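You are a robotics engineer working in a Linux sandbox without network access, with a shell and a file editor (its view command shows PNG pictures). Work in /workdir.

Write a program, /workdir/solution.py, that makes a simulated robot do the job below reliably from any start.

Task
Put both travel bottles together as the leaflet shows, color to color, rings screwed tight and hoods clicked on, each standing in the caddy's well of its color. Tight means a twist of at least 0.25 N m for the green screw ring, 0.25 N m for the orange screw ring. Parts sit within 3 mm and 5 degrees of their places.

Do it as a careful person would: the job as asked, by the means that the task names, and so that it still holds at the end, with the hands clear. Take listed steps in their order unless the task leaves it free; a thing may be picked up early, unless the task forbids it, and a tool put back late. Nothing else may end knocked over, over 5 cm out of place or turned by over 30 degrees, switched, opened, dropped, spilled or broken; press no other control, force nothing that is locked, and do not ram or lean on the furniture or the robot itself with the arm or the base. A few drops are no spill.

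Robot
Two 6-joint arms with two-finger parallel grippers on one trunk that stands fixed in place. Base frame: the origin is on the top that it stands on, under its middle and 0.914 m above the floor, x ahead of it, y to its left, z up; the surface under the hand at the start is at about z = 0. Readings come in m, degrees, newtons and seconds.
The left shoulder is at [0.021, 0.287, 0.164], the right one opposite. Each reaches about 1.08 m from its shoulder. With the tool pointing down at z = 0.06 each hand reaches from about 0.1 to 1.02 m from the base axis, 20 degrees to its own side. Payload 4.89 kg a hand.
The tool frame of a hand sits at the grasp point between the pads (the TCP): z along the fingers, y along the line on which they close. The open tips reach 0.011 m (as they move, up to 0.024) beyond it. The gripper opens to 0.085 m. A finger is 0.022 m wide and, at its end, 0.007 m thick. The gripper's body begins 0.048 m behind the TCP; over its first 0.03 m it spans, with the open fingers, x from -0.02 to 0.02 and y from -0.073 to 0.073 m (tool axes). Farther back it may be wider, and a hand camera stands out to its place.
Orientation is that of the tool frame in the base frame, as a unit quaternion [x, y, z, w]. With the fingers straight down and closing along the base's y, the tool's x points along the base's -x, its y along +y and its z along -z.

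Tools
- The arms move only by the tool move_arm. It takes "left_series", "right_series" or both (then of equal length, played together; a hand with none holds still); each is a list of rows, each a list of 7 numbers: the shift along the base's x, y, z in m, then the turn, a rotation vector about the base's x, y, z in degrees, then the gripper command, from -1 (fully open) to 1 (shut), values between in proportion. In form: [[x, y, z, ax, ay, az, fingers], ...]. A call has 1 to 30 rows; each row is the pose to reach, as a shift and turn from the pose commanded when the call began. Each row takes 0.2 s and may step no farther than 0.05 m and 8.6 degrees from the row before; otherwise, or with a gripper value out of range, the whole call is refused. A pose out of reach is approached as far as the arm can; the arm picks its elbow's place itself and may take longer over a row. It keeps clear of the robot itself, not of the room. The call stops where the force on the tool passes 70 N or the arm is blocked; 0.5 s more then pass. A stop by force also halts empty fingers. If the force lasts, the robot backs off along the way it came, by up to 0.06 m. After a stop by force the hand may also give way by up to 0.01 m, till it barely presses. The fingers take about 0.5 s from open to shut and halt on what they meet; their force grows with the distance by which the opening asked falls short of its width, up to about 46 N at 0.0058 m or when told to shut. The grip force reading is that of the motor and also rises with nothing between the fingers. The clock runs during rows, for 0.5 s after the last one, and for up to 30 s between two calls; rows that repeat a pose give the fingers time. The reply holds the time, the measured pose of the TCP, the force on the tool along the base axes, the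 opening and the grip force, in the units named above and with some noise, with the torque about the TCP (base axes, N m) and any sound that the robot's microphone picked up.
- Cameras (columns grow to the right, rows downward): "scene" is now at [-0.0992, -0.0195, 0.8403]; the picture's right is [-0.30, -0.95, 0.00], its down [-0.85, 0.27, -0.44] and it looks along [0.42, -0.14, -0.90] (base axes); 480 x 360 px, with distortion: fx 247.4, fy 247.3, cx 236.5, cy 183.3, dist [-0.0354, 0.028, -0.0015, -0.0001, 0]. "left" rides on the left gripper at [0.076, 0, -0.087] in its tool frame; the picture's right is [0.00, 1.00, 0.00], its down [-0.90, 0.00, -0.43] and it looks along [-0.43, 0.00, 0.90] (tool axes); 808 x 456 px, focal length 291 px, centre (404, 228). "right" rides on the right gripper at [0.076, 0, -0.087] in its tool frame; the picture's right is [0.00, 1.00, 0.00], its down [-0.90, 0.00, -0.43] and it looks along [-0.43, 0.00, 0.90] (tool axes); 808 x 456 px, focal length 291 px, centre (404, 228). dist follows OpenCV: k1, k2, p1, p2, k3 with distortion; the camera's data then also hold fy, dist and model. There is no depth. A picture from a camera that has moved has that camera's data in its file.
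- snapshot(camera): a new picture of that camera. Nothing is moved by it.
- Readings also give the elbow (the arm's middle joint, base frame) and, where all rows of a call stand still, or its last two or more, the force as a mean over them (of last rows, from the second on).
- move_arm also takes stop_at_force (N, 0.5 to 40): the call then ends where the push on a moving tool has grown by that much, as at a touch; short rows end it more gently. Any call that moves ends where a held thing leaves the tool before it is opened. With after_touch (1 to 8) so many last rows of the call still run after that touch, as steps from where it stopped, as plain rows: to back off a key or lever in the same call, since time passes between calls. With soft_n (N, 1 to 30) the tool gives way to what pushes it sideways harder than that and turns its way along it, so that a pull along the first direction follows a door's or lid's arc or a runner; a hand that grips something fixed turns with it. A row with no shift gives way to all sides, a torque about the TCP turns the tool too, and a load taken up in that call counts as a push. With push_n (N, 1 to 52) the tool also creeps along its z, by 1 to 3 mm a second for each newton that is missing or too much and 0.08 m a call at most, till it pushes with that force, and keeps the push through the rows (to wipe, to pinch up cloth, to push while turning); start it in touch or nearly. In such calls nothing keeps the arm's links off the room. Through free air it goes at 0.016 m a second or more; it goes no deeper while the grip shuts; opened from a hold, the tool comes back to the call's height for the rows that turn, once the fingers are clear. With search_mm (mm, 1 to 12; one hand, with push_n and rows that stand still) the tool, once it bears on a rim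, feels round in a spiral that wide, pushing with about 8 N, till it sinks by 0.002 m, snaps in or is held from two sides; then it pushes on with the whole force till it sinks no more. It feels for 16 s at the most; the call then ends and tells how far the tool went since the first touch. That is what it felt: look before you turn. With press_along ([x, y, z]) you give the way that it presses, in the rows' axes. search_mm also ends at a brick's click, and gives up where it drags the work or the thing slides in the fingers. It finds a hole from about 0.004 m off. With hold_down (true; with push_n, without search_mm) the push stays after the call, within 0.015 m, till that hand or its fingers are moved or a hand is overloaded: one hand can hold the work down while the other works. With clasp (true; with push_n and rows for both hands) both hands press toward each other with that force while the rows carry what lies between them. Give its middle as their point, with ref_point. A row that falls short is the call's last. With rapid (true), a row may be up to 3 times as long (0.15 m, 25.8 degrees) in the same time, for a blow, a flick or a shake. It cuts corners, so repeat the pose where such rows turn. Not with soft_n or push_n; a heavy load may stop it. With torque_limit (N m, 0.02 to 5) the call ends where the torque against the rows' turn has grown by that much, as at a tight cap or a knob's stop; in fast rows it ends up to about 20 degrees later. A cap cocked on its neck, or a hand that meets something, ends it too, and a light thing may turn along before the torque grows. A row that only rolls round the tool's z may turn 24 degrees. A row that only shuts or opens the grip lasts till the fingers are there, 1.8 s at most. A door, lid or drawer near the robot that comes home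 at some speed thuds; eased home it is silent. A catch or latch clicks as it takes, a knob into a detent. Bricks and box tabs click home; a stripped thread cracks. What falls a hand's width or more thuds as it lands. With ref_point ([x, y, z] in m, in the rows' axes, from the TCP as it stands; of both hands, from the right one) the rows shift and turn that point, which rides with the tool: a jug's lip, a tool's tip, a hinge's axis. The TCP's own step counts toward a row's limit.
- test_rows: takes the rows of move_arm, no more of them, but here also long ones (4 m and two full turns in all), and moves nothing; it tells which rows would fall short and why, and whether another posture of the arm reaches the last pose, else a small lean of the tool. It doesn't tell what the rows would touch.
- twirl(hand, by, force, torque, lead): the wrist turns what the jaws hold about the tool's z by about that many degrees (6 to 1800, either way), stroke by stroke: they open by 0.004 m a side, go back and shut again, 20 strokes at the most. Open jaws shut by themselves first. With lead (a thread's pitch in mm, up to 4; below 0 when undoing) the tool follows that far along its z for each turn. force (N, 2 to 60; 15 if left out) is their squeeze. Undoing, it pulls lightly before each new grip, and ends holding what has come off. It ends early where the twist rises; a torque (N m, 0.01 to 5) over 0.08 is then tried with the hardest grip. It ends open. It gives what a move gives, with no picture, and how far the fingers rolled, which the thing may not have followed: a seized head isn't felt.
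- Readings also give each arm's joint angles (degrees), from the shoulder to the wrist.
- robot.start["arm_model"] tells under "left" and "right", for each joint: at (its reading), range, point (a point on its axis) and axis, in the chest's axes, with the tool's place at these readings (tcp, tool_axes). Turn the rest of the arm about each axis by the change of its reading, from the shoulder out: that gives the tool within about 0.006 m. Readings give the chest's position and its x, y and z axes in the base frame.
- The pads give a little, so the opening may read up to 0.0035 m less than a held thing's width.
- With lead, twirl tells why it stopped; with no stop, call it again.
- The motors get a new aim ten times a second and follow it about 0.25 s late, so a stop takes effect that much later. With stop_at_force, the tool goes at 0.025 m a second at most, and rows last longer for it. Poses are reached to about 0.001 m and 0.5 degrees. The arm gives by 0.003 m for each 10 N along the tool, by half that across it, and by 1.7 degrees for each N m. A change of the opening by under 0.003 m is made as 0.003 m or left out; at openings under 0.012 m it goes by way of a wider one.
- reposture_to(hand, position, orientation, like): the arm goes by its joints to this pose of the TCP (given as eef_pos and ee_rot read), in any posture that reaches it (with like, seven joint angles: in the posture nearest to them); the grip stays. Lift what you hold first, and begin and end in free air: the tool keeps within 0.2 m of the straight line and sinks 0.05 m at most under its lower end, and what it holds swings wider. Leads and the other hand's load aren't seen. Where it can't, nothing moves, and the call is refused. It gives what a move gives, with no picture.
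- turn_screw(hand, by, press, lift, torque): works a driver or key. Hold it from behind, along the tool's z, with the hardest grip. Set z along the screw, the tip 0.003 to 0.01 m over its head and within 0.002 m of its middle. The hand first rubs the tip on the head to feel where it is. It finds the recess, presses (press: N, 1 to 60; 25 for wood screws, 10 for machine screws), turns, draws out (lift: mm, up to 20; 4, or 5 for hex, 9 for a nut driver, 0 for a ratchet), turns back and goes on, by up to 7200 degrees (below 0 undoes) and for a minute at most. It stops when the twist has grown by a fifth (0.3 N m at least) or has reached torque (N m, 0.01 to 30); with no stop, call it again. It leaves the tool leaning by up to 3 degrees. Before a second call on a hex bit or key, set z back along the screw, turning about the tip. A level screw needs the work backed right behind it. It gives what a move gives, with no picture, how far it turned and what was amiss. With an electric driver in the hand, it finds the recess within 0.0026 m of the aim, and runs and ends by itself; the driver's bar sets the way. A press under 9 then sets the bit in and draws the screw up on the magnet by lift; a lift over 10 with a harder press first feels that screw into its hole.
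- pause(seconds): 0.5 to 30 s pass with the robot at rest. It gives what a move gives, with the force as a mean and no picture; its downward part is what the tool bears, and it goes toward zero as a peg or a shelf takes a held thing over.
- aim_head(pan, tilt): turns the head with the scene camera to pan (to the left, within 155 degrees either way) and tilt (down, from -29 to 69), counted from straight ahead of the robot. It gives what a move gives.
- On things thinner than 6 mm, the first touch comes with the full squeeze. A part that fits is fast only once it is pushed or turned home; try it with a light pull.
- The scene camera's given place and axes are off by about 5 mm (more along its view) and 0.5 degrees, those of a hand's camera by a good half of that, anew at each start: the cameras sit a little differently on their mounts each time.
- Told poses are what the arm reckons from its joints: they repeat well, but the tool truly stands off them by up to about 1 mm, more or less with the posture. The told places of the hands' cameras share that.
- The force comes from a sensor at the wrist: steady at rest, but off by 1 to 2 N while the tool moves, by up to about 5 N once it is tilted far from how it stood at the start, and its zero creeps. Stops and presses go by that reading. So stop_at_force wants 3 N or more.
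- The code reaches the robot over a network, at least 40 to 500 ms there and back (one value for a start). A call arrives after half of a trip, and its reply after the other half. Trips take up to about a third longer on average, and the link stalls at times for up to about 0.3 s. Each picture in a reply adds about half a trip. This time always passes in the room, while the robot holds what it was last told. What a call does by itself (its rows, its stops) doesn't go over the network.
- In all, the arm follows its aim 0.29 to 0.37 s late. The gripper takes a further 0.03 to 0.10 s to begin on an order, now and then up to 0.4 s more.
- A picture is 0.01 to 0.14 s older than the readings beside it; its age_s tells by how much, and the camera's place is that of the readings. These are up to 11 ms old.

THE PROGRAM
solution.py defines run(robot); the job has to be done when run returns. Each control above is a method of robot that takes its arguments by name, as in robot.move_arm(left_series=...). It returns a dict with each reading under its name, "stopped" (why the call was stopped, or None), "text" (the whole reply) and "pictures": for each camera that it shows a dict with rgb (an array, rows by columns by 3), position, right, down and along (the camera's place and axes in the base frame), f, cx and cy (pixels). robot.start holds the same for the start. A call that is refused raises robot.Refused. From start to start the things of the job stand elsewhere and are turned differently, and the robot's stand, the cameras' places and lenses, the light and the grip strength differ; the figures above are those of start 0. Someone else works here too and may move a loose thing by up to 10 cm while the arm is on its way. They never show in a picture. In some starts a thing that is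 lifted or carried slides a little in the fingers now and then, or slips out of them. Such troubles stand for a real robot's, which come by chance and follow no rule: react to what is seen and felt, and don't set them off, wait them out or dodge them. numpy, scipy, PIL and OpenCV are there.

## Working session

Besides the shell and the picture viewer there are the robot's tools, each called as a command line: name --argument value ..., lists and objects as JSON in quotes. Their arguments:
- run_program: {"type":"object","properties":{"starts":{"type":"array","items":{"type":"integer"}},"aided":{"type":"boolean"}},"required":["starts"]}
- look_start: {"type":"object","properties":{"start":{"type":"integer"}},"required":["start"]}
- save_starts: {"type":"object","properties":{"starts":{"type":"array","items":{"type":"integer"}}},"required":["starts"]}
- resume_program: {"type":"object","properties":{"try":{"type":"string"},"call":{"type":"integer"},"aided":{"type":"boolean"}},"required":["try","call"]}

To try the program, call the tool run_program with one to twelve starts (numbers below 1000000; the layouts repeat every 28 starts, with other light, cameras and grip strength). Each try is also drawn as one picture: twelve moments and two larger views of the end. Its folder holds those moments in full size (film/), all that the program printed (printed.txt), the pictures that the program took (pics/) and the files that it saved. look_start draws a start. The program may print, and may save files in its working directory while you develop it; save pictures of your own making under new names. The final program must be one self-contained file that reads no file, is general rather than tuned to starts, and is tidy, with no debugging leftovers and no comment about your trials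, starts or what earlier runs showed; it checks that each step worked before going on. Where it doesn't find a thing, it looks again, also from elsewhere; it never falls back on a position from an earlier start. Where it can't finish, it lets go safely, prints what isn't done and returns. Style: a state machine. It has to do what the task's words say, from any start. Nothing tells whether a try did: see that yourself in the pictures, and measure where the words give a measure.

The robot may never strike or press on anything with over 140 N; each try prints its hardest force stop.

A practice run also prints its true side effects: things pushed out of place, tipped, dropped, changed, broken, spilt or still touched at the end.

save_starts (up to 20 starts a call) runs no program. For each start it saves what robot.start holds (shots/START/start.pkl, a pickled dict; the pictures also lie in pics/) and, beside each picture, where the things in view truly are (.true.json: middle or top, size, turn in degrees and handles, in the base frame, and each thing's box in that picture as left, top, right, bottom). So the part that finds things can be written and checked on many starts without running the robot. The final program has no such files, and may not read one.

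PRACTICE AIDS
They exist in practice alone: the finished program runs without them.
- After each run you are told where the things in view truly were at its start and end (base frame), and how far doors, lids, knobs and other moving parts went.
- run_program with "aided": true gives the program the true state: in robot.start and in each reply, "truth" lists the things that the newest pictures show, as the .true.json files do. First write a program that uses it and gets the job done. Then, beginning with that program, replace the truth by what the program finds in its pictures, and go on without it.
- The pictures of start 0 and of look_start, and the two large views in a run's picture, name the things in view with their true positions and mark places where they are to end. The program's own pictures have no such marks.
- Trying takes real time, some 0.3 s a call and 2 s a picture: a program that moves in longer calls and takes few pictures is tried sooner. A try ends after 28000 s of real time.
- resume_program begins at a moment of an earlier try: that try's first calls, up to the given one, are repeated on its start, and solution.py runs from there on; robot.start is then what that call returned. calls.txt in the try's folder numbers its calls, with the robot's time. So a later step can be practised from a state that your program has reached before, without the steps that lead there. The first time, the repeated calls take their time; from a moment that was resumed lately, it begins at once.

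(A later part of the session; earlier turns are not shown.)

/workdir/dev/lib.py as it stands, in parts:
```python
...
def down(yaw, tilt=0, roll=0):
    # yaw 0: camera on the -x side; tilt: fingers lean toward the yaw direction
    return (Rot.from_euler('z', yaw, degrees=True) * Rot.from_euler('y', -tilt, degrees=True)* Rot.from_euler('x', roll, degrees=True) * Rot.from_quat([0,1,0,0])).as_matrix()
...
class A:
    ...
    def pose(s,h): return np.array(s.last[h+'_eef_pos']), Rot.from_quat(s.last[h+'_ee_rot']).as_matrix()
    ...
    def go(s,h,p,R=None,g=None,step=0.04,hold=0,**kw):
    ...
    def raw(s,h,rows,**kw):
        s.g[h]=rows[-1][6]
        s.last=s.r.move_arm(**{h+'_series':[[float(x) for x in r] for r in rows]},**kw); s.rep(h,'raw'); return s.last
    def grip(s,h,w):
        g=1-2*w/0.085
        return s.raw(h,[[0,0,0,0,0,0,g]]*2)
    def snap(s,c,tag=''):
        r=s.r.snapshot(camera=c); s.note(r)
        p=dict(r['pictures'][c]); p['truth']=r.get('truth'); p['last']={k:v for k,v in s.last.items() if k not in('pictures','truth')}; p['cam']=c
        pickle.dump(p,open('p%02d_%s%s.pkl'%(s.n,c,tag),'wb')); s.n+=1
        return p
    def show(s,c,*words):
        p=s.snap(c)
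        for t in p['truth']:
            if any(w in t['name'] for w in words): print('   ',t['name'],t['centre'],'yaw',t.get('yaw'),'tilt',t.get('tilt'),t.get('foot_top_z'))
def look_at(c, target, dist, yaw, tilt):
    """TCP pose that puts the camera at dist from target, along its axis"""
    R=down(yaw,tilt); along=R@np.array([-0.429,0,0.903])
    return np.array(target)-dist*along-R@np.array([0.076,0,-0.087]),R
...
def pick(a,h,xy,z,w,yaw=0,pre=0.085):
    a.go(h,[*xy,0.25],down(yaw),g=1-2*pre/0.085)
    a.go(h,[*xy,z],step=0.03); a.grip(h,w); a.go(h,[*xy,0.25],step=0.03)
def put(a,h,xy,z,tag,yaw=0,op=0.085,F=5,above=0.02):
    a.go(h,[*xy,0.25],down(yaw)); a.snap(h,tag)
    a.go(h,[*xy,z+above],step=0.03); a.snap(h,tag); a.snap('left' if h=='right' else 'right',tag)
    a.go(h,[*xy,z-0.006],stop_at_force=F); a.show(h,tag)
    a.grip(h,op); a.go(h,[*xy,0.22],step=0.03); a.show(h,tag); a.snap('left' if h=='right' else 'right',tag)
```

```bash
cd /workdir; for r in 008 009 010; do echo $r; head -3 runs/${r}_start24/calls.txt; tail -2 runs/${r}_start24/calls.txt; done; head -16 runs/010_start24/printed.txt | cut -c1-260; echo; head -12 runs/009_start24/printed.txt | cut -c1-200
```

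```text
008
1 1.6 s move_arm
2 3.5 s move_arm
3 6.4 s move_arm
117 178.1 s snapshot
118 178.7 s snapshot
009
1 1.6 s move_arm
2 3.5 s move_arm
3 6.4 s move_arm
132 285.4 s twirl
133 285.8 s snapshot
010
1 1.6 s move_arm
2 3.5 s move_arm
3 6.4 s move_arm
166 256.1 s move_arm
167 256.4 s snapshot
go [0.4  0.65 0.42] left [0.4005, 0.65, 0.4196] F [-1.1, 0.0, 0.4] T [0.0, -0.14, -0.01] w 0.0852 0.1 t 182.4 []
go [0.165 0.208 0.25 ] right [0.2126, 0.1573, 0.2424] F [0.4, -0.2, -0.5] T [0.05, 0.05, 0.01] w 0.06 0.0 t 184.8 ['right hand out of reach, approached as far as the arm can: row 7 (row 7: the arm would meet the other arm; short by 0.035 m and 7.0 degrees)']
go [0.165 0.208 0.028] right [0.2115, 0.1571, 0.2401] F [0.2, -0.2, -0.3] T [0.03, 0.02, 0.01] w 0.06 0.1 t 185.9 ['right hand out of reach, approached as far as the arm can: row 1 (row 1: the arm would meet the other arm; short by 0.026 m and 0.0 degrees)']
raw right [0.2114, 0.158, 0.2402] F [0.1, 0.0, -0.2] T [0.0, 0.0, 0.0] w 0.0288 0.1 t 187.8 []
go [0.165 0.208 0.25 ] right [0.2114, 0.158, 0.2402] F [0.0, -0.3, -0.1] T [0.06, -0.01, -0.01] w 0.0288 0.1 t 188.9 ['right hand out of reach, approached as far as the arm can: row 1 (row 1: the arm would meet the other arm; short by 0.023 m and 0.0 degrees)'
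go [0.355  0.0047 0.25  ] right [0.3554, 0.0043, 0.2498] F [-0.1, 0.3, -0.5] T [-0.06, 0.0, -0.01] w 0.0288 0.0 t 191.2 []
go [0.355  0.0047 0.161 ] right [0.3555, 0.0046, 0.161] F [0.2, 0.2, 0.0] T [-0.01, 0.01, 0.01] w 0.0288 0.0 t 193.3 []
go [0.355  0.0047 0.135 ] right [0.355, 0.0046, 0.1359] F [-0.7, -0.3, 3.9] T [-0.03, -0.05, 0.01] w 0.0288 0.0 t 196.5 []
    bottle teat [0.45, -0.097, 0.02] yaw 95.0 tilt 0 [0.0, 0.04]
    bottle teat [0.165, 0.208, 0.02] yaw 60.0 tilt 0 [0.0, 0.04]
raw right [0.3551, 0.0046, 0.1349] F [0.2, 0.6, 0.2] T [-0.08, 0.03, 0.01] w 0.0501 0.0 t 198.6 []
go [0.355  0.0047 0.22  ] right [0.355, 0.0051, 0.2205] F [-0.1, 0.5, -0.4] T [-0.05, -0.02, -0.02] w 0.0501 0.1 t 200.1 []
    bottle teat [0.45, -0.097, 0.02] yaw 95.0 tilt 0 [0.0, 0.04]
    bottle teat [0.165, 0.208, 0.02] yaw 60.0 tilt 0 [0.0, 0.04]
go [0.136 0.121 0.25 ] right [0.1352, 0.1209, 0.2501] F [0.4, 0.0, -0.1] T [0.01, 0.04, 0.0] w 0.0849 0.0 t 204.0 []
go [0.136 0.121 0.027] right [0.1363, 0.1203, 0.0265] F [0.1, 0.4, 0.0] T [-0.05, 0.01, 0.01] w 0.0849 0.1 t 206.6 []

go [0.4  0.65 0.42] left [0.3995, 0.6499, 0.4198] F [-1.5, -0.4, 0.8] T [0.08, -0.21, 0.0] w 0.0852 0.1 t 155.2 []
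go [0.165 0.208 0.25 ] right [0.2214, 0.1678, 0.2318] F [0.5, 0.2, -0.3] T [-0.02, 0.06, 0.0] w 0.06 0.0 t 158.0 ['right hand out of reach, approached as far as the arm can: row 9 (row 9: the arm woul
go [0.165 0.208 0.028] right [0.1962, 0.1858, 0.1404] F [0.2, 0.3, 0.2] T [-0.03, 0.02, 0.01] w 0.06 0.0 t 159.8 ['right hand out of reach, approached as far as the arm can: row 4 (row 4: the arm woul
raw right [0.1964, 0.1857, 0.1405] F [0.3, 0.1, 0.0] T [-0.01, 0.04, 0.02] w 0.0288 0.1 t 161.3 []
go [0.165 0.208 0.25 ] right [0.1931, 0.1873, 0.1499] F [0.1, -0.1, -0.3] T [0.03, -0.01, -0.01] w 0.0288 0.1 t 162.5 ['right hand out of reach, approached as far as the arm can: row 1 (row 1: the arm
go [0.355  0.0047 0.25  ] right [0.3558, 0.0046, 0.2505] F [-0.2, 0.6, -0.7] T [-0.06, -0.03, 0.0] w 0.0288 0.0 t 164.8 []
go [0.355  0.0047 0.161 ] right [0.355, 0.005, 0.1601] F [0.0, 0.1, 0.1] T [0.0, 0.0, 0.0] w 0.0288 0.1 t 166.9 []
go [0.355  0.0047 0.135 ] right [0.355, 0.0045, 0.1362] F [0.1, -0.8, 1.8] T [-0.01, -0.01, 0.0] w 0.0288 1.0 t 169.9 []
    bottle teat [0.45, -0.097, 0.02] yaw 95.0 tilt 0 [0.0, 0.04]
    bottle teat [0.165, 0.208, 0.02] yaw 60.0 tilt 0 [0.0, 0.04]
raw right [0.3548, 0.0046, 0.1359] F [0.2, 0.1, -0.2] T [-0.01, 0.02, 0.0] w 0.0501 0.0 t 172.1 []
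go [0.355  0.0047 0.22  ] right [0.3547, 0.0044, 0.22] F [0.1, 0.0, -0.3] T [0.01, -0.01, -0.01] w 0.0501 0.1 t 173.6 []
```

```bash
cd /workdir; cat > solution.py <<'EOF'
import sys; sys.path.insert(0,'/workdir/dev')
from lib import *
def run(robot):
    a=A(robot)
    c=np.array([0.405,0.003]); u=np.array([np.cos(np.radians(178)),np.sin(np.radians(178))])
    G=c-0.05*u; O=c+0.05*u
    h='right'
    a.go('left',[0.36,0.22,0.42],down(-45,30))
    p,R=look_at('left',[*O,0.12],0.22,-100,45); a.go('left',p,R)
    pick(a,h,(0.272,0.101),0.075,0.05); put(a,h,O,0.079,'travel',above=0.045)
    pick(a,h,(0.243,-0.075),0.0865,0.008,pre=0.04); put(a,h,O,0.0865+0.109-0.0605,'vent',op=0.04)
    pick(a,h,(0.449,-0.098),0.028,0.028,pre=0.06,yaw=90); put(a,h,O,0.028+0.113,'teat',op=0.05,above=0.03)
    pick(a,h,(0.445,-0.373),0.027,0.046); put(a,h,O,0.027+0.09,'ring',above=0.07,op=0.06,F=4)
    a.go(h,[*O,0.22],down(90))
    a.go(h,[*O,0.133],step=0.03)
    a.show(h,'ring','travel','caddy','teat')
EOF
sed -i 's/a.go(.left.,p,R)/pass/; s/a.go(.left.,\[0.36,0.22,0.42\],down(-45,30))/a.go("left",[0.42,0.33,0.40],down(-80,20))/' solution.py
```

```text
(no output)
```

resume_program --try "006_start24" --call 21 --aided true

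```text
start 24: the program ran to its end; ended at 139 s after 64 calls; force stops 0; side effects: none; picture: runs/011_start24/film.png
truly, at the start (base frame, m): bottle caddy middle [0.405, 0.003, 0.019], turned 178.0 degrees; green travel bottle middle [0.541, -0.152, 0.053], turned -78.0 degrees; bottle vent middle [0.243, -0.075, 0.036], turned 159.0 degrees; bottle teat middle [0.449, -0.098, 0.02], turned 114.0 degrees; orange travel bottle middle [0.272, 0.101, 0.053], turned -177.0 degrees; bottle vent middle [0.349, -0.15, 0.036], turned 146.0 degrees; bottle teat middle [0.165, 0.208, 0.02], turned 60.0 degrees; green screw ring middle [0.445, -0.373, 0.01], turned -68.0 degrees; green bottle hood middle [0.253, -0.259, 0.028], turned 173.0 degrees; orange screw ring middle [0.136, 0.121, 0.01], turned 41.0 degrees; orange bottle hood middle [0.344, -0.272, 0.028], turned 80.0 degrees; stretch wrap roll middle [0.75, -0.3, 0.075], turned 90.0 degrees; packing tape roll middle [0.78, -0.42, 0.024], turned 90.0 degrees; scanner cradle cord middle [0.738, 0.123, 0.011]; label printer plug middle [0.68, -0.11, 0.068], turned 90.0 degrees; bottle leaflet middle [0.461, 0.363, 0.133], turned -80.0 degrees
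truly, at the end (base frame, m): bottle caddy middle [0.405, 0.003, 0.019], turned 178.0 degrees; green travel bottle middle [0.541, -0.152, 0.053], turned -78.0 degrees; bottle teat middle [0.355, 0.005, 0.133], turned 23.0 degrees; orange travel bottle middle [0.355, 0.005, 0.059], turned -171.0 degrees; bottle vent middle [0.349, -0.15, 0.036], turned 146.0 degrees; bottle teat middle [0.165, 0.208, 0.02], turned 60.0 degrees; green screw ring middle [0.355, 0.005, 0.108], turned -69.0 degrees; green bottle hood middle [0.253, -0.259, 0.028], turned 173.0 degrees; orange screw ring middle [0.136, 0.121, 0.01], turned 41.0 degrees; orange bottle hood middle [0.344, -0.272, 0.028], turned 80.0 degrees; drying stand middle [0.43, -0.225, 0.034], turned -90.0 degrees; bottle leaflet middle [0.461, 0.363, 0.133], turned -80.0 degrees; scanner cradle cord middle [0.738, 0.123, 0.011]; label printer cord middle [0.752, -0.118, 0.011]
truly, parts that move: wrap top drawer slides from 0 (shut) to 430 (open) mm: 0 at the start, 0 to 0 on the way, 0 at the end
22  ] right [0.3548, 0.0043, 0.22] F [-0.6, 0.3, -0.5] T [-0.03, -0.1, -0.01] w 0.0501 0.1 t 107.0 []
    bottle teat [0.355, 0.005, 0.133] yaw 24.0 tilt 0 [0.113, 0.153]
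    bottle teat [0.165, 0.208, 0.02] yaw 60.0 tilt 0 [0.0, 0.04]
go [ 0.445 -0.373  0.25 ] right [0.4453, -0.3729, 0.2502] F [-0.3, 0.4, -0.2] T [-0.04, -0.02, -0.03] w 0.0852 0.1 t 111.0 []
go [ 0.445 -0.373  0.027] right [0.4452, -0.373, 0.0264] F [-0.1, 0.2, -0.2] T [-0.01, -0.03, 0.0] w 0.0852 0.0 t 113.6 []
raw right [0.4453, -0.373, 0.0268] F [-0.4, 0.1, -0.2] T [-0.02, -0.07, 0.0] w 0.0495 19.8 t 116.0 []
go [ 0.445 -0.373  0.25 ] right [0.4446, -0.3726, 0.2502] F [-0.4, 0.0, -0.5] T [-0.01, -0.06, -0.03] w 0.0495 19.7 t 118.5 []
go [0.355  0.0047 0.25  ] right [0.3548, 0.0043, 0.2501] F [-0.1, -0.1, -0.3] T [0.04, -0.02, 0.0] w 0.0495 19.4 t 121.6 []
go [0.355  0.0047 0.187 ] right [0.3554, 0.0047, 0.1862] F [0.1, -0.4, 0.2] T [0.06, 0.0, 0.02] w 0.0495 18.9 t 123.7 []
go [0.355  0.0047 0.111 ] right [0.3556, 0.005, 0.1242] F [0.4, -0.3, 0.1] T [0.05, 0.05, 0.0] w 0.0495 18.9 t 128.6 ["stopped in row 2 (right hand): the force on the tool changed by as much as was asked; the commanded pose now lies on the row's line, as far along as the tool got"]
    green screw ring [0.355, 0.005, 0.108] yaw -69.0 tilt 0 [0.098, 0.118]
    orange screw ring [0.136, 0.121, 0.01] yaw 41.0 tilt 0 [0.0, 0.019]
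raw right [0.3556, 0.0049, 0.1245] F [0.2, -0.2, 0.5] T [0.05, 0.02, -0.01] w 0.06 0.1 t 130.5 []
go [0.355  0.0047 0.22  ] right [0.3545, 0.0045, 0.2202] F [0.1, 0.1, -0.4] T [0.0, 0.0, -0.03] w 0.06 0.1 t 132.3 []
    green screw ring [0.355, 0.005, 0.108] yaw -69.0 tilt 0 [0.098, 0.117]
    orange screw ring [0.136, 0.121, 0.01] yaw 41.0 tilt 0 [0.0, 0.019]
go [0.355  0.0047 0.22  ] right [0.3553, 0.0051, 0.2197] F [-0.1, 0.2, -0.3] T [-0.01, -0.02, -0.02] w 0.06 0.0 t 136.8 []
go [0.355  0.0047 0.133 ] right [0.3548, 0.0048, 0.1329] F [0.4, 0.5, 0.1] T [-0.06, 0.06, 0.0] w 0.06 0.2 t 138.4 []
    bottle caddy [0.405, 0.003, 0.019] yaw 178.0 tilt 0 [0.0, 0.038]
    green travel bottle [0.541, -0.152, 0.053] yaw -78.0 tilt 0 [0.0, 0.105]
    bottle teat [0.355, 0.005, 0.133] yaw 23.0 tilt 0 [0.113, 0.153]
    orange travel bottle [0.355, 0.005, 0.059] yaw -171.0 tilt 0 [0.006, 0.111]
    bottle teat [0.165, 0.208, 0.02] yaw 60.0 tilt 0 [0.0, 0.04]
    green screw ring [0.355, 0.005, 0.108] yaw -69.0 tilt 0 [0.098, 0.117]
    orange screw ring [0.136, 0.121, 0.01] yaw 41.0 tilt 0 [0.0, 0.019]
```

```bash
cd /workdir; d=$(ls -d runs/* | tail -1); grep -E "^raw|stopped|^    |reach" $d/printed.txt | cut -c1-130 | grep -v "0.165, 0.208"; tail -1 $d/calls.txt
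```

```text
raw right [0.2718, 0.1011, 0.0758] F [0.0, -0.1, 0.1] T [0.01, -0.03, 0.0] w 0.0549 29.6 t 47.0 []
go [0.355  0.0047 0.073 ] right [0.3546, 0.0045, 0.0816] F [-0.1, 0.7, 0.9] T [-0.05, -0.05, 0.02] w 0.0543 26.4 t 57.6 ["stopped 
    green travel bottle [0.541, -0.152, 0.053] yaw -78.0 tilt 0 [0.0, 0.105]
    orange travel bottle [0.355, 0.005, 0.059] yaw -171.0 tilt 0 [0.006, 0.111]
raw right [0.3546, 0.0044, 0.0816] F [0.0, 0.4, 0.1] T [-0.07, -0.02, 0.01] w 0.0852 0.0 t 59.7 []
    green travel bottle [0.541, -0.152, 0.053] yaw -78.0 tilt 0 [0.0, 0.105]
    orange travel bottle [0.355, 0.004, 0.059] yaw -171.0 tilt 0 [0.006, 0.111]
raw right [0.2431, -0.0749, 0.0866] F [0.2, -0.2, -0.1] T [0.04, 0.02, 0.01] w 0.0129 29.8 t 69.0 []
go [0.355  0.0047 0.129 ] right [0.3549, 0.0052, 0.1392] F [-0.1, 0.1, 0.9] T [0.06, -0.01, 0.0] w 0.0129 29.2 t 78.6 ["stopped in
    bottle vent [0.355, 0.005, 0.089] yaw 159.0 tilt 0 [0.053, 0.126]
    bottle vent [0.349, -0.15, 0.036] yaw 146.0 tilt 0 [0.0, 0.073]
raw right [0.3549, 0.0052, 0.1392] F [-0.3, 0.0, 0.1] T [0.01, -0.04, -0.01] w 0.0405 0.0 t 80.7 []
    bottle vent [0.355, 0.005, 0.089] yaw 159.0 tilt 0 [0.053, 0.126]
    bottle vent [0.349, -0.15, 0.036] yaw 146.0 tilt 0 [0.0, 0.073]
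raw right [0.4488, -0.098, 0.0276] F [-0.2, 0.5, 0.2] T [-0.07, -0.05, 0.01] w 0.0285 2.9 t 91.3 []
go [0.355  0.0047 0.135 ] right [0.3548, 0.0046, 0.1378] F [-0.4, 0.4, 0.8] T [-0.06, -0.07, 0.0] w 0.0285 4.7 t 103.2 ['stopped i
    bottle teat [0.355, 0.005, 0.132] yaw 24.0 tilt 0 [0.112, 0.152]
raw right [0.3548, 0.0046, 0.1378] F [-0.2, 0.4, 0.1] T [-0.04, -0.04, -0.01] w 0.0501 0.0 t 105.3 []
    bottle teat [0.355, 0.005, 0.133] yaw 24.0 tilt 0 [0.113, 0.153]
raw right [0.4453, -0.373, 0.0268] F [-0.4, 0.1, -0.2] T [-0.02, -0.07, 0.0] w 0.0495 19.8 t 116.0 []
go [0.355  0.0047 0.111 ] right [0.3556, 0.005, 0.1242] F [0.4, -0.3, 0.1] T [0.05, 0.05, 0.0] w 0.0495 18.9 t 128.6 ["stopped in 
    green screw ring [0.355, 0.005, 0.108] yaw -69.0 tilt 0 [0.098, 0.118]
    orange screw ring [0.136, 0.121, 0.01] yaw 41.0 tilt 0 [0.0, 0.019]
raw right [0.3556, 0.0049, 0.1245] F [0.2, -0.2, 0.5] T [0.05, 0.02, -0.01] w 0.06 0.1 t 130.5 []
    green screw ring [0.355, 0.005, 0.108] yaw -69.0 tilt 0 [0.098, 0.117]
    orange screw ring [0.136, 0.121, 0.01] yaw 41.0 tilt 0 [0.0, 0.019]
    bottle caddy [0.405, 0.003, 0.019] yaw 178.0 tilt 0 [0.0, 0.038]
    green travel bottle [0.541, -0.152, 0.053] yaw -78.0 tilt 0 [0.0, 0.105]
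    bottle teat [0.355, 0.005, 0.133] yaw 23.0 tilt 0 [0.113, 0.153]
    orange travel bottle [0.355, 0.005, 0.059] yaw -171.0 tilt 0 [0.006, 0.111]
    green screw ring [0.355, 0.005, 0.108] yaw -69.0 tilt 0 [0.098, 0.117]
    orange screw ring [0.136, 0.121, 0.01] yaw 41.0 tilt 0 [0.0, 0.019]
85 138.8 s snapshot
```

```bash
cd /workdir; grep -E " 10[5-9]\.| 11[01]\." runs/011_start24/calls.txt; cat > solution.py <<'EOF'
import sys; sys.path.insert(0,'/workdir/dev')
from lib import *
def run(robot):
    a=A(robot)
    c=np.array([0.405,0.003]); u=np.array([np.cos(np.radians(178)),np.sin(np.radians(178))])
    G=c-0.05*u; O=c+0.05*u
    h='right'
    pick(a,h,(0.136,0.121),0.027,0.046,yaw=60); put(a,h,O,0.027+0.09,'ring',above=0.07,op=0.06,F=4)
    a.go(h,[*O,0.22],down(90))
    a.go(h,[*O,0.132],step=0.03)
    a.show(h,'ring','travel','caddy','teat')
EOF
```

```text
64 105.3 s move_arm
65 107.0 s move_arm
66 107.4 s snapshot
67 107.9 s snapshot
68 111.0 s move_arm
```

resume_program --try "011_start24" --call 67 --aided true

```text
start 24: the program ran to its end; ended at 138 s after 18 calls; force stops 0; side effects: none; picture: runs/012_start24/film.png
truly, at the start (base frame, m): bottle caddy middle [0.405, 0.003, 0.019], turned 178.0 degrees; green travel bottle middle [0.541, -0.152, 0.053], turned -78.0 degrees; bottle vent middle [0.243, -0.075, 0.036], turned 159.0 degrees; bottle teat middle [0.449, -0.098, 0.02], turned 114.0 degrees; orange travel bottle middle [0.272, 0.101, 0.053], turned -177.0 degrees; bottle vent middle [0.349, -0.15, 0.036], turned 146.0 degrees; bottle teat middle [0.165, 0.208, 0.02], turned 60.0 degrees; green screw ring middle [0.445, -0.373, 0.01], turned -68.0 degrees; green bottle hood middle [0.253, -0.259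, 0.028], turned 173.0 degrees; orange screw ring middle [0.136, 0.121, 0.01], turned 41.0 degrees; orange bottle hood middle [0.344, -0.272, 0.028], turned 80.0 degrees; stretch wrap roll middle [0.75, -0.3, 0.075], turned 90.0 degrees; packing tape roll middle [0.78, -0.42, 0.024], turned 90.0 degrees; scanner cradle cord middle [0.738, 0.123, 0.011]; label printer plug middle [0.68, -0.11, 0.068], turned 90.0 degrees; bottle leaflet middle [0.461, 0.363, 0.133], turned -80.0 degrees
truly, at the end (base frame, m): bottle caddy middle [0.405, 0.003, 0.019], turned 178.0 degrees; green travel bottle middle [0.541, -0.152, 0.053], turned -78.0 degrees; bottle teat middle [0.354, 0.005, 0.133], turned 23.0 degrees; orange travel bottle middle [0.355, 0.005, 0.059], turned -176.0 degrees; bottle vent middle [0.349, -0.15, 0.036], turned 146.0 degrees; bottle teat middle [0.165, 0.208, 0.02], turned 60.0 degrees; green screw ring middle [0.445, -0.373, 0.01], turned -68.0 degrees; green bottle hood middle [0.253, -0.259, 0.028], turned 173.0 degrees; orange screw ring middle [0.355, 0.005, 0.114], turned -17.0 degrees; orange bottle hood middle [0.344, -0.272, 0.028], turned 80.0 degrees; drying stand middle [0.43, -0.225, 0.034], turned -90.0 degrees; bottle leaflet middle [0.461, 0.363, 0.133], turned -80.0 degrees; scanner cradle cord middle [0.738, 0.123, 0.011]; label printer cord middle [0.752, -0.118, 0.011]
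truly, parts that move: wrap top drawer slides from 0 (shut) to 430 (open) mm: 0 at the start, 0 to 0 on the way, 0 at the end
go [0.136 0.121 0.25 ] right [0.1363, 0.1214, 0.2496] F [0.0, 0.0, -0.2] T [0.05, 0.01, 0.0] w 0.0852 0.0 t 110.0 []
go [0.136 0.121 0.027] right [0.136, 0.1203, 0.0274] F [0.3, 0.0, 0.0] T [-0.01, 0.03, 0.0] w 0.0852 0.0 t 112.6 []
raw right [0.136, 0.1202, 0.0272] F [0.0, 0.2, -0.1] T [-0.03, -0.02, 0.0] w 0.0492 19.0 t 115.2 []
go [0.136 0.121 0.25 ] right [0.1364, 0.1214, 0.25] F [0.0, 0.4, -0.6] T [-0.04, -0.01, -0.03] w 0.0492 19.5 t 117.8 []
go [0.355  0.0047 0.25  ] right [0.3546, 0.0045, 0.2501] F [0.4, 0.1, -0.3] T [-0.02, 0.05, 0.0] w 0.0492 18.7 t 120.3 []
go [0.355  0.0047 0.187 ] right [0.3546, 0.0049, 0.1867] F [-0.1, 0.2, 0.1] T [-0.02, -0.02, 0.02] w 0.0492 19.0 t 122.4 []
go [0.355  0.0047 0.111 ] right [0.3548, 0.0049, 0.131] F [0.2, 0.2, -0.2] T [-0.03, 0.04, 0.0] w 0.0492 18.8 t 127.0 ["stopped in row 2 (right hand): the force on the tool changed by as much as was asked; the commanded pose now lies on the row's line, as far along as the tool got"]
    green screw ring [0.445, -0.373, 0.01] yaw -68.0 tilt 0 [0.0, 0.019]
    orange screw ring [0.355, 0.005, 0.114] yaw -17.0 tilt 0 [0.104, 0.123]
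raw right [0.3549, 0.005, 0.1309] F [0.5, 0.4, 0.1] T [-0.04, 0.08, 0.0] w 0.0603 0.2 t 129.2 []
go [0.355  0.0047 0.22  ] right [0.355, 0.0049, 0.2206] F [0.0, 0.0, -0.3] T [0.0, -0.01, 0.0] w 0.0603 0.1 t 130.7 []
    green screw ring [0.445, -0.373, 0.01] yaw -68.0 tilt 0 [0.0, 0.019]
    orange screw ring [0.355, 0.005, 0.114] yaw -17.0 tilt 0 [0.104, 0.123]
go [0.355  0.0047 0.22  ] right [0.3551, 0.0044, 0.2203] F [0.2, 0.2, -0.4] T [-0.01, 0.02, -0.02] w 0.0603 0.1 t 135.3 []
go [0.355  0.0047 0.132 ] right [0.3554, 0.0048, 0.1313] F [0.1, 0.2, 0.2] T [-0.01, 0.01, 0.0] w 0.0603 0.1 t 136.8 []
    bottle caddy [0.405, 0.003, 0.019] yaw 178.0 tilt 0 [0.0, 0.038]
    green travel bottle [0.541, -0.152, 0.053] yaw -78.0 tilt 0 [0.0, 0.105]
    bottle teat [0.354, 0.005, 0.133] yaw 23.0 tilt 0 [0.113, 0.153]
    orange travel bottle [0.355, 0.005, 0.059] yaw -176.0 tilt 0 [0.006, 0.111]
    bottle teat [0.165, 0.208, 0.02] yaw 60.0 tilt 0 [0.0, 0.04]
    green screw ring [0.445, -0.373, 0.01] yaw -68.0 tilt 0 [0.0, 0.019]
    orange screw ring [0.355, 0.005, 0.114] yaw -17.0 tilt 0 [0.104, 0.123]
```

```bash
cd /workdir; d=$(ls -d runs/* | tail -1); tail -1 $d/calls.txt; cat > solution.py <<'EOF'
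import sys; sys.path.insert(0,'/workdir/dev')
from lib import *
def st(a,h):
    r=a.r.pause(seconds=0.5); a.last=r
    p=a.snap(h)
    print('    ',[(t['name'][:12],t['centre'],t['yaw']) for t in p['truth'] if t['name'] in('orange screw ring','orange travel bottle','bottle caddy')], 'T',r[h+'_ft_torque'],'F',r[h+'_ft_force'])
def run(robot):
    a=A(robot); h='right'
    O=np.array([0.355,0.0047])
    for k in range(7):
        a.grip(h,0.04)
        a.raw(h,[[0,0,0,0,0,0,a.g[h]]]*3+[[0,0,0,0,0,-15*i,a.g[h]] for i in range(1,13)],push_n=25,torque_limit=0.35)
        stopped=a.last['stopped']
        st(a,h)
        if stopped: break
        a.grip(h,0.062)
        p,R=a.pose(h)
        a.raw(h,[[0,0,0.001,0,0,22.5*i,a.g[h]] for i in range(1,9)])
EOF
```

```text
85 137.2 s snapshot
```

resume_program --try "012_start24" --call 85 --aided true

```text
start 24: the program ran to its end; ended at 181 s after 22 calls; force stops 0; side effects: travel teat1 is still touched; travel orange is still touched; travel ring orange is still touched; picture: runs/013_start24/film.png
truly, at the start (base frame, m): bottle caddy middle [0.405, 0.003, 0.019], turned 178.0 degrees; green travel bottle middle [0.541, -0.152, 0.053], turned -78.0 degrees; bottle vent middle [0.243, -0.075, 0.036], turned 159.0 degrees; bottle teat middle [0.449, -0.098, 0.02], turned 114.0 degrees; orange travel bottle middle [0.272, 0.101, 0.053], turned -177.0 degrees; bottle vent middle [0.349, -0.15, 0.036], turned 146.0 degrees; bottle teat middle [0.165, 0.208, 0.02], turned 60.0 degrees; green screw ring middle [0.445, -0.373, 0.01], turned -68.0 degrees; green bottle hood middle [0.253, -0.259, 0.028], turned 173.0 degrees; orange screw ring middle [0.136, 0.121, 0.01], turned 41.0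 degrees; orange bottle hood middle [0.344, -0.272, 0.028], turned 80.0 degrees; stretch wrap roll middle [0.75, -0.3, 0.075], turned 90.0 degrees; packing tape roll middle [0.78, -0.42, 0.024], turned 90.0 degrees; scanner cradle cord middle [0.738, 0.123, 0.011]; label printer plug middle [0.68, -0.11, 0.068], turned 90.0 degrees; bottle leaflet middle [0.461, 0.363, 0.133], turned -80.0 degrees
truly, at the end (base frame, m): bottle caddy middle [0.405, 0.003, 0.019], turned 178.0 degrees; green travel bottle middle [0.541, -0.152, 0.053], turned -78.0 degrees; bottle vent middle [0.355, 0.005, 0.089], turned -49.0 degrees; bottle teat middle [0.355, 0.005, 0.13], turned -179.0 degrees; orange travel bottle middle [0.356, 0.006, 0.059], turned 173.0 degrees; bottle vent middle [0.349, -0.15, 0.036], turned 146.0 degrees; bottle teat middle [0.165, 0.208, 0.02], turned 60.0 degrees; green screw ring middle [0.445, -0.373, 0.01], turned -68.0 degrees; green bottle hood middle [0.253, -0.259, 0.028], turned 173.0 degrees; orange screw ring middle [0.356, 0.006, 0.108], turned 157.0 degrees; orange bottle hood middle [0.344, -0.272, 0.028], turned 80.0 degrees; drying stand middle [0.43, -0.225, 0.034], turned -90.0 degrees; bottle leaflet middle [0.461, 0.363, 0.133], turned -80.0 degrees; scanner cradle cord middle [0.738, 0.123, 0.011]; label printer cord middle [0.752, -0.118, 0.011]
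raw right [0.3556, 0.0048, 0.132] F [-0.2, -0.3, 0.3] T [0.05, -0.05, 0.0] w 0.0489 50.2 t 139.6 []
raw right [0.3556, 0.0053, 0.1286] F [-3.3, -3.9, 23.6] T [-0.2, 0.13, 0.05] w 0.0489 50.1 t 143.5 []
     [('bottle caddy', [0.405, 0.003, 0.019], 178.0), ('orange trave', [0.356, 0.005, 0.058], -177.0), ('orange screw', [0.356, 0.006, 0.111], 164.0)] T [-0.19, 0.17, 0.02] F [-2.8, -3.9, 23.2]
raw right [0.3558, 0.0052, 0.129] F [-0.1, -0.1, -0.2] T [0.03, -0.03, 0.0] w 0.0615 0.0 t 147.8 []
raw right [0.3549, 0.0049, 0.1196] F [0.2, -0.1, -0.3] T [0.02, 0.03, 0.0] w 0.0615 0.1 t 150.4 []
raw right [0.3548, 0.0049, 0.1199] F [0.5, -0.1, 0.9] T [0.02, 0.07, 0.0] w 0.0552 51.5 t 152.0 []
raw right [0.3558, 0.0052, 0.1161] F [-2.2, -2.3, 22.5] T [-0.16, 0.18, 0.05] w 0.0549 50.5 t 155.9 []
     [('bottle caddy', [0.405, 0.003, 0.019], 178.0), ('orange trave', [0.356, 0.005, 0.058], -178.0), ('orange screw', [0.356, 0.005, 0.109], -15.0)] T [-0.09, 0.14, 0.01] F [-2.2, -2.7, 22.5]
raw right [0.356, 0.0051, 0.1163] F [0.5, 0.3, 0.0] T [-0.03, 0.07, -0.01] w 0.0621 0.0 t 160.2 []
raw right [0.3552, 0.0048, 0.108] F [0.3, 0.3, -0.2] T [-0.03, 0.06, 0.02] w 0.0621 0.1 t 162.8 []
raw right [0.3552, 0.0049, 0.1082] F [0.5, 0.4, 0.8] T [-0.03, 0.06, 0.01] w 0.0549 50.7 t 164.4 []
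raw right [0.356, 0.0054, 0.1047] F [-2.9, -4.1, 21.6] T [-0.09, 0.02, 0.04] w 0.0549 51.0 t 168.3 []
     [('bottle caddy', [0.405, 0.003, 0.019], 178.0), ('orange trave', [0.356, 0.005, 0.059], -179.0), ('orange screw', [0.356, 0.005, 0.108], 165.0)] T [-0.09, 0.01, 0.03] F [-3.4, -4.4, 22.3]
raw right [0.356, 0.0054, 0.1046] F [-0.1, 0.1, -0.1] T [-0.01, -0.01, 0.0] w 0.0624 0.0 t 172.3 []
raw right [0.3558, 0.0047, 0.0981] F [-0.2, 0.1, 5.5] T [0.01, -0.02, -0.01] w 0.0624 0.0 t 174.9 []
raw right [0.3556, 0.0051, 0.0986] F [-0.2, -1.0, 8.2] T [-0.06, 0.14, 0.0] w 0.0549 50.9 t 176.6 []
raw right [0.3559, 0.0055, 0.0988] F [1.4, -1.2, 1.3] T [0.11, -0.11, -0.04] w 0.0549 50.7 t 178.5 ['stopped in row 6 (right hand): the torque grew by the amount asked; the commanded pose is now the measured one']
     [('bottle caddy', [0.405, 0.003, 0.019], 178.0), ('orange trave', [0.356, 0.006, 0.059], 173.0), ('orange screw', [0.356, 0.006, 0.108], 157.0)] T [0.02, -0.1, -0.03] F [1.0, -1.3, 1.0]
```

```bash
cd /workdir; d=$(ls -d runs/* | tail -1); cat $d/printed.txt | cut -c1-330
```

```text
raw right [0.3556, 0.0048, 0.132] F [-0.2, -0.3, 0.3] T [0.05, -0.05, 0.0] w 0.0489 50.2 t 139.6 []
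raw right [0.3556, 0.0053, 0.1286] F [-3.3, -3.9, 23.6] T [-0.2, 0.13, 0.05] w 0.0489 50.1 t 143.5 []
     [('bottle caddy', [0.405, 0.003, 0.019], 178.0), ('orange trave', [0.356, 0.005, 0.058], -177.0), ('orange screw', [0.356, 0.006, 0.111], 164.0)] T [-0.19, 0.17, 0.02] F [-2.8, -3.9, 23.2]
raw right [0.3558, 0.0052, 0.129] F [-0.1, -0.1, -0.2] T [0.03, -0.03, 0.0] w 0.0615 0.0 t 147.8 []
raw right [0.3549, 0.0049, 0.1196] F [0.2, -0.1, -0.3] T [0.02, 0.03, 0.0] w 0.0615 0.1 t 150.4 []
raw right [0.3548, 0.0049, 0.1199] F [0.5, -0.1, 0.9] T [0.02, 0.07, 0.0] w 0.0552 51.5 t 152.0 []
raw right [0.3558, 0.0052, 0.1161] F [-2.2, -2.3, 22.5] T [-0.16, 0.18, 0.05] w 0.0549 50.5 t 155.9 []
     [('bottle caddy', [0.405, 0.003, 0.019], 178.0), ('orange trave', [0.356, 0.005, 0.058], -178.0), ('orange screw', [0.356, 0.005, 0.109], -15.0)] T [-0.09, 0.14, 0.01] F [-2.2, -2.7, 22.5]
raw right [0.356, 0.0051, 0.1163] F [0.5, 0.3, 0.0] T [-0.03, 0.07, -0.01] w 0.0621 0.0 t 160.2 []
raw right [0.3552, 0.0048, 0.108] F [0.3, 0.3, -0.2] T [-0.03, 0.06, 0.02] w 0.0621 0.1 t 162.8 []
raw right [0.3552, 0.0049, 0.1082] F [0.5, 0.4, 0.8] T [-0.03, 0.06, 0.01] w 0.0549 50.7 t 164.4 []
raw right [0.356, 0.0054, 0.1047] F [-2.9, -4.1, 21.6] T [-0.09, 0.02, 0.04] w 0.0549 51.0 t 168.3 []
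     [('bottle caddy', [0.405, 0.003, 0.019], 178.0), ('orange trave', [0.356, 0.005, 0.059], -179.0), ('orange screw', [0.356, 0.005, 0.108], 165.0)] T [-0.09, 0.01, 0.03] F [-3.4, -4.4, 22.3]
raw right [0.356, 0.0054, 0.1046] F [-0.1, 0.1, -0.1] T [-0.01, -0.01, 0.0] w 0.0624 0.0 t 172.3 []
raw right [0.3558, 0.0047, 0.0981] F [-0.2, 0.1, 5.5] T [0.01, -0.02, -0.01] w 0.0624 0.0 t 174.9 []
raw right [0.3556, 0.0051, 0.0986] F [-0.2, -1.0, 8.2] T [-0.06, 0.14, 0.0] w 0.0549 50.9 t 176.6 []
raw right [0.3559, 0.0055, 0.0988] F [1.4, -1.2, 1.3] T [0.11, -0.11, -0.04] w 0.0549 50.7 t 178.5 ['stopped in row 6 (right hand): the torque grew by the amount asked; the commanded pose is now the measured one']
     [('bottle caddy', [0.405, 0.003, 0.019], 178.0), ('orange trave', [0.356, 0.006, 0.059], 173.0), ('orange screw', [0.356, 0.006, 0.108], 157.0)] T [0.02, -0.1, -0.03] F [1.0, -1.3, 1.0]
```

```bash
cd /workdir; cat > solution.py <<'EOF'
import sys; sys.path.insert(0,'/workdir/dev')
from lib import *
def st(a,h):
    p=a.snap(h)
    print('    ',[(t['name'][:12],t['centre'][2],t['yaw']) for t in p['truth'] if t['name'] in('orange screw ring','orange travel bottle','bottle caddy')], a.last[h+'_joint angles'][-1])
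def run(robot):
    a=A(robot); h='right'
    O=np.array([0.355,0.0047])
    for k in range(3):
        a.grip(h,0.04); g=a.g[h]
        n=12 if k<2 else 9
        a.raw(h,[[0,0,0,0,0,0,g]]*3+[[0,0,0,0,0,-15*i,g] for i in range(1,n+1)],push_n=20,torque_limit=0.35)
        st(a,h)
        a.raw(h,[[0,0,0.007,0,0,0,g]]*2)
        a.grip(h,0.062)
        a.raw(h,[[0,0,0.0,0,0,22.5*i,a.g[h]] for i in range(1,9)])
    a.grip(h,0.04); g=a.g[h]
    a.raw(h,[[0,0,0,0,0,0,g]]*6,push_n=40,hold_down=True)
    for k in range(16):
        a.raw(h,[[0,0,0,0,0,-2*i,g] for i in range(1,4)],push_n=40,hold_down=True); st(a,h)
EOF
```

```text
(no output)
```

resume_program --try "012_start24" --call 85 --aided true

```text
start 24: the program ran to its end; ended at 210 s after 52 calls; force stops 1, the hardest at 78 N; side effects: travel ring orange is still touched; picture: runs/014_start24/film.png
truly, at the start (base frame, m): bottle caddy middle [0.405, 0.003, 0.019], turned 178.0 degrees; green travel bottle middle [0.541, -0.152, 0.053], turned -78.0 degrees; bottle vent middle [0.243, -0.075, 0.036], turned 159.0 degrees; bottle teat middle [0.449, -0.098, 0.02], turned 114.0 degrees; orange travel bottle middle [0.272, 0.101, 0.053], turned -177.0 degrees; bottle vent middle [0.349, -0.15, 0.036], turned 146.0 degrees; bottle teat middle [0.165, 0.208, 0.02], turned 60.0 degrees; green screw ring middle [0.445, -0.373, 0.01], turned -68.0 degrees; green bottle hood middle [0.253, -0.259, 0.028], turned 173.0 degrees; orange screw ring middle [0.136, 0.121, 0.01], turned 41.0 degrees; orange bottle hood middle [0.344, -0.272, 0.028], turned 80.0 degrees; stretch wrap roll middle [0.75, -0.3, 0.075], turned 90.0 degrees; packing tape roll middle [0.78, -0.42, 0.024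], turned 90.0 degrees; scanner cradle cord middle [0.738, 0.123, 0.011]; label printer plug middle [0.68, -0.11, 0.068], turned 90.0 degrees; bottle leaflet middle [0.461, 0.363, 0.133], turned -80.0 degrees
truly, at the end (base frame, m): bottle caddy middle [0.406, 0.004, 0.019], turned 178.0 degrees; green travel bottle middle [0.541, -0.152, 0.053], turned -78.0 degrees; bottle vent middle [0.356, 0.006, 0.089], turned 125.0 degrees; bottle teat middle [0.356, 0.006, 0.132], turned -13.0 degrees; orange travel bottle middle [0.356, 0.006, 0.058], turned 150.0 degrees; bottle vent middle [0.349, -0.15, 0.036], turned 146.0 degrees; bottle teat middle [0.165, 0.208, 0.02], turned 60.0 degrees; green screw ring middle [0.445, -0.373, 0.01], turned -68.0 degrees; green bottle hood middle [0.253, -0.259, 0.028], turned 173.0 degrees; orange screw ring middle [0.356, 0.006, 0.107], turned 116.0 degrees; orange bottle hood middle [0.344, -0.272, 0.028], turned 80.0 degrees; drying stand middle [0.43, -0.225, 0.034], turned -90.0 degrees; bottle leaflet middle [0.461, 0.363, 0.133], turned -80.0 degrees; scanner cradle cord middle [0.738, 0.123, 0.011]; label printer cord middle [0.752, -0.118, 0.011]
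('bottle caddy', 0.019, 178.0), ('orange trave', 0.058, 179.0), ('orange screw', 0.107, 168.0)] -52.9
raw right [0.3566, 0.0052, 0.1242] F [0.2, -0.3, 1.7] T [0.07, -0.01, -0.01] w 0.0489 40.7 t 192.5 ['stops so far: 1, the hardest at 78 N', 'stopped in row 3 (right hand): the force on the tool passed its limit at 78 N (the readings are from after the stop); the commanded pose is now the measured one']
     [('bottle caddy', 0.019, 178.0), ('orange trave', 0.059, 179.0), ('orange screw', 0.108, 163.0)] -48.9
raw right [0.3567, 0.0055, 0.124] F [-7.2, -7.0, 37.5] T [-0.18, 0.24, 0.04] w 0.0489 41.2 t 194.7 ['stops so far: 1, the hardest at 78 N']
     [('bottle caddy', 0.019, 178.0), ('orange trave', 0.058, 178.0), ('orange screw', 0.107, 158.0)] -43.1
raw right [0.3567, 0.0057, 0.124] F [-8.1, -7.6, 39.9] T [-0.18, 0.25, 0.14] w 0.0489 41.5 t 196.8 ['stops so far: 1, the hardest at 78 N']
     [('bottle caddy', 0.019, 178.0), ('orange trave', 0.058, 178.0), ('orange screw', 0.107, 152.0)] -37.2
raw right [0.3564, 0.0059, 0.124] F [-7.7, -7.3, 40.0] T [-0.22, 0.37, 0.33] w 0.0489 41.4 t 198.8 ['stops so far: 1, the hardest at 78 N']
     [('bottle caddy', 0.019, 178.0), ('orange trave', 0.058, 175.0), ('orange screw', 0.107, 146.0)] -31.5
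raw right [0.3565, 0.0059, 0.1239] F [-7.4, -4.0, 39.8] T [-0.25, 0.29, 0.45] w 0.0489 41.2 t 201.1 ['stops so far: 1, the hardest at 78 N']
     [('bottle caddy', 0.019, 178.0), ('orange trave', 0.058, 171.0), ('orange screw', 0.107, 140.0)] -25.9
raw right [0.3561, 0.0061, 0.124] F [-9.2, -4.3, 42.1] T [-0.22, 0.21, 0.55] w 0.0489 41.5 t 203.1 ['stops so far: 1, the hardest at 78 N']
     [('bottle caddy', 0.019, 178.0), ('orange trave', 0.058, 166.0), ('orange screw', 0.107, 134.0)] -20.2
raw right [0.3554, 0.0062, 0.1238] F [-8.6, -4.5, 38.9] T [-0.2, 0.27, 0.65] w 0.0489 41.2 t 205.3 ['stops so far: 1, the hardest at 78 N']
     [('bottle caddy', 0.019, 178.0), ('orange trave', 0.058, 160.0), ('orange screw', 0.107, 128.0)] -14.2
raw right [0.3555, 0.006, 0.1239] F [-10.5, -6.0, 41.0] T [-0.16, 0.38, 0.75] w 0.0489 41.1 t 207.4 ['stops so far: 1, the hardest at 78 N']
     [('bottle caddy', 0.019, 178.0), ('orange trave', 0.058, 156.0), ('orange screw', 0.107, 123.0)] -8.4
raw right [0.3557, 0.0058, 0.1239] F [-11.0, -5.9, 43.4] T [-0.33, 0.29, 0.61] w 0.0489 41.7 t 209.4 ['stops so far: 1, the hardest at 78 N']
     [('bottle caddy', 0.019, 178.0), ('orange trave', 0.058, 150.0), ('orange screw', 0.107, 117.0)] -2.5
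```

```bash
cd /workdir; d=$(ls -d runs/* | tail -1); cat $d/printed.txt | cut -c1-230 | head -24
```

```text
raw right [0.3555, 0.0049, 0.1318] F [0.0, 0.1, 0.2] T [-0.01, -0.01, 0.0] w 0.0489 50.0 t 139.6 []
raw right [0.3557, 0.005, 0.1292] F [-1.9, -2.9, 18.7] T [-0.19, 0.12, 0.05] w 0.0489 50.1 t 143.5 []
     [('bottle caddy', 0.019, 178.0), ('orange trave', 0.058, -177.0), ('orange screw', 0.111, 164.0)] 130.4
raw right [0.3554, 0.0049, 0.1294] F [0.6, -0.1, 2.6] T [-0.06, -0.01, 0.01] w 0.0489 49.6 t 145.5 []
raw right [0.3551, 0.0051, 0.1284] F [0.0, 0.0, -0.2] T [0.01, -0.01, 0.02] w 0.0615 0.1 t 147.1 []
raw right [0.3552, 0.0045, 0.1283] F [0.1, 0.2, -0.2] T [0.01, 0.0, -0.01] w 0.0615 0.1 t 149.6 []
raw right [0.3552, 0.0045, 0.1286] F [-0.1, -0.2, 0.9] T [0.02, -0.03, 0.01] w 0.0489 40.8 t 151.1 []
raw right [0.3557, 0.0053, 0.1261] F [-1.2, -0.4, 18.5] T [-0.02, 0.13, 0.04] w 0.0489 40.9 t 155.1 []
     [('bottle caddy', 0.019, 178.0), ('orange trave', 0.058, -178.0), ('orange screw', 0.109, -16.0)] 130.3
raw right [0.3557, 0.0051, 0.1263] F [0.1, 1.0, 2.8] T [0.03, -0.04, 0.0] w 0.0489 40.9 t 157.0 []
raw right [0.3557, 0.0049, 0.1253] F [0.1, -0.1, -0.4] T [0.03, 0.01, 0.01] w 0.0621 0.0 t 158.6 []
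raw right [0.3557, 0.0049, 0.1253] F [0.0, 0.2, -0.2] T [-0.01, 0.0, -0.01] w 0.0621 0.1 t 161.1 []
raw right [0.3557, 0.0053, 0.1264] F [-0.3, 0.0, 2.7] T [-0.06, -0.11, -0.02] w 0.0489 40.9 t 162.8 []
raw right [0.3558, 0.0047, 0.1245] F [-1.4, -2.3, 19.7] T [-0.38, 0.15, 0.06] w 0.0489 40.4 t 166.2 []
     [('bottle caddy', 0.019, 178.0), ('orange trave', 0.058, -179.0), ('orange screw', 0.108, -151.0)] 85.3
raw right [0.3553, 0.0043, 0.1247] F [1.1, 0.0, 2.7] T [-0.13, -0.1, 0.02] w 0.0489 40.2 t 168.0 []
raw right [0.3552, 0.0043, 0.1238] F [0.0, 0.2, -0.1] T [-0.02, 0.0, 0.0] w 0.0621 0.1 t 169.6 []
raw right [0.355, 0.0046, 0.1237] F [0.0, 0.2, -0.5] T [-0.02, -0.02, -0.01] w 0.0621 0.1 t 172.2 []
raw right [0.3554, 0.0048, 0.1251] F [-0.4, -0.3, 2.9] T [-0.13, 0.03, -0.01] w 0.0489 41.4 t 173.7 []
raw right [0.3562, 0.0055, 0.1244] F [-4.5, -6.1, 41.8] T [-0.38, 0.4, 0.02] w 0.0489 42.0 t 175.9 []
raw right [0.3564, 0.0053, 0.1244] F [-4.7, -3.5, 38.9] T [-0.29, 0.31, 0.02] w 0.0489 41.7 t 177.4 []
     [('bottle caddy', 0.019, 178.0), ('orange trave', 0.058, -179.0), ('orange screw', 0.108, -157.0)] -88.8
raw right [0.3565, 0.0054, 0.1243] F [-4.5, -4.1, 39.0] T [-0.23, 0.36, 0.04] w 0.0489 41.2 t 179.6 []
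     [('bottle caddy', 0.019, 178.0), ('orange trave', 0.058, -180.0), ('orange screw', 0.108, -163.0)] -82.8
```

```bash
cd /workdir; d=$(ls -d runs/* | tail -1); cat $d/printed.txt | cut -c1-130 | sed -n 25,34p
```

```text
raw right [0.3565, 0.0056, 0.1242] F [-5.4, -6.1, 41.8] T [-0.32, 0.3, 0.01] w 0.0489 41.0 t 181.6 []
     [('bottle caddy', 0.019, 178.0), ('orange trave', 0.058, -180.0), ('orange screw', 0.108, -168.0)] -76.9
raw right [0.3566, 0.0054, 0.1241] F [-5.1, -4.6, 41.6] T [-0.21, 0.35, 0.05] w 0.0489 40.9 t 183.9 []
     [('bottle caddy', 0.019, 178.0), ('orange trave', 0.058, 180.0), ('orange screw', 0.108, -175.0)] -70.9
raw right [0.3566, 0.0056, 0.1241] F [-5.0, -6.0, 40.0] T [-0.28, 0.32, 0.03] w 0.0489 40.9 t 186.0 []
     [('bottle caddy', 0.019, 178.0), ('orange trave', 0.058, 179.0), ('orange screw', 0.107, 179.0)] -64.8
raw right [0.3567, 0.0057, 0.124] F [-4.8, -6.0, 39.4] T [-0.28, 0.33, 0.02] w 0.0489 41.6 t 188.2 []
     [('bottle caddy', 0.019, 178.0), ('orange trave', 0.058, 179.0), ('orange screw', 0.107, 173.0)] -58.8
raw right [0.3567, 0.0057, 0.124] F [-4.8, -6.1, 39.5] T [-0.27, 0.33, 0.03] w 0.0489 41.3 t 190.2 []
     [('bottle caddy', 0.019, 178.0), ('orange trave', 0.058, 179.0), ('orange screw', 0.107, 168.0)] -52.9
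```

```bash
cd /workdir; grep -E " 17[0-9]\." runs/014_start24/calls.txt; cat > solution.py <<'EOF'
import sys; sys.path.insert(0,'/workdir/dev')
from lib import *
def st(a,h,names=('orange screw ring','orange travel bottle','bottle caddy')):
    p=a.snap(h)
    print('    ',[(t['name'][:14],t['centre'],t['yaw'],t['tilt']) for t in p['truth'] if t['name'] in names], a.last[h+'_joint angles'][-1])
def run(robot):
    a=A(robot); h='right'
    O=np.array([0.355,0.0047]); g=1-2*0.04/0.085
    a.raw(h,[[0,0,0,0,0,0,g]]*4+[[0,0,0,0,0,-4*i,g] for i in range(1,27)],push_n=32,torque_limit=0.4); st(a,h)
    a.raw(h,[[0,0,0,0,0,0,g]]*2); st(a,h)
    a.grip(h,0.062); st(a,h)
    a.raw(h,[[0,0,0,0,0,0,a.g[h]]]*2)
    a.grip(h,0.04)
    a.raw(h,[[0,0,0,0,0,0,g]]*8+[[0,0,0,0,0,-1*i,g] for i in range(1,20)],push_n=32,torque_limit=0.3); st(a,h)
    a.grip(h,0.062); st(a,h)
    a.go(h,[*O,0.25])
    H=('orange screw ring','orange bottle hood')
    pick(a,h,(0.344,-0.272),0.028,0.052)
    a.go(h,[*O,0.25]); a.go(h,[*O,0.165]); st(a,h,H)
    a.go(h,[*O,0.125],stop_at_force=4); st(a,h,H); a.snap('left')
    a.grip(h,0.075); st(a,h,H)
    a.go(h,[*O,0.21]); a.grip(h,0.0); st(a,h,H)
    a.go(h,[*O,0.17],stop_at_force=4); st(a,h,H)
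    for F in (8,12,18,25,35,45):
        a.go(h,[*O,0.16],stop_at_force=min(F,40)); st(a,h,H)
    a.go(h,[*O,0.25],g=-1); st(a,h,H)
EOF
```

```text
103 172.2 s move_arm
104 173.7 s move_arm
105 175.9 s move_arm
106 177.4 s move_arm
107 177.9 s snapshot
108 179.6 s move_arm
109 179.9 s snapshot
```

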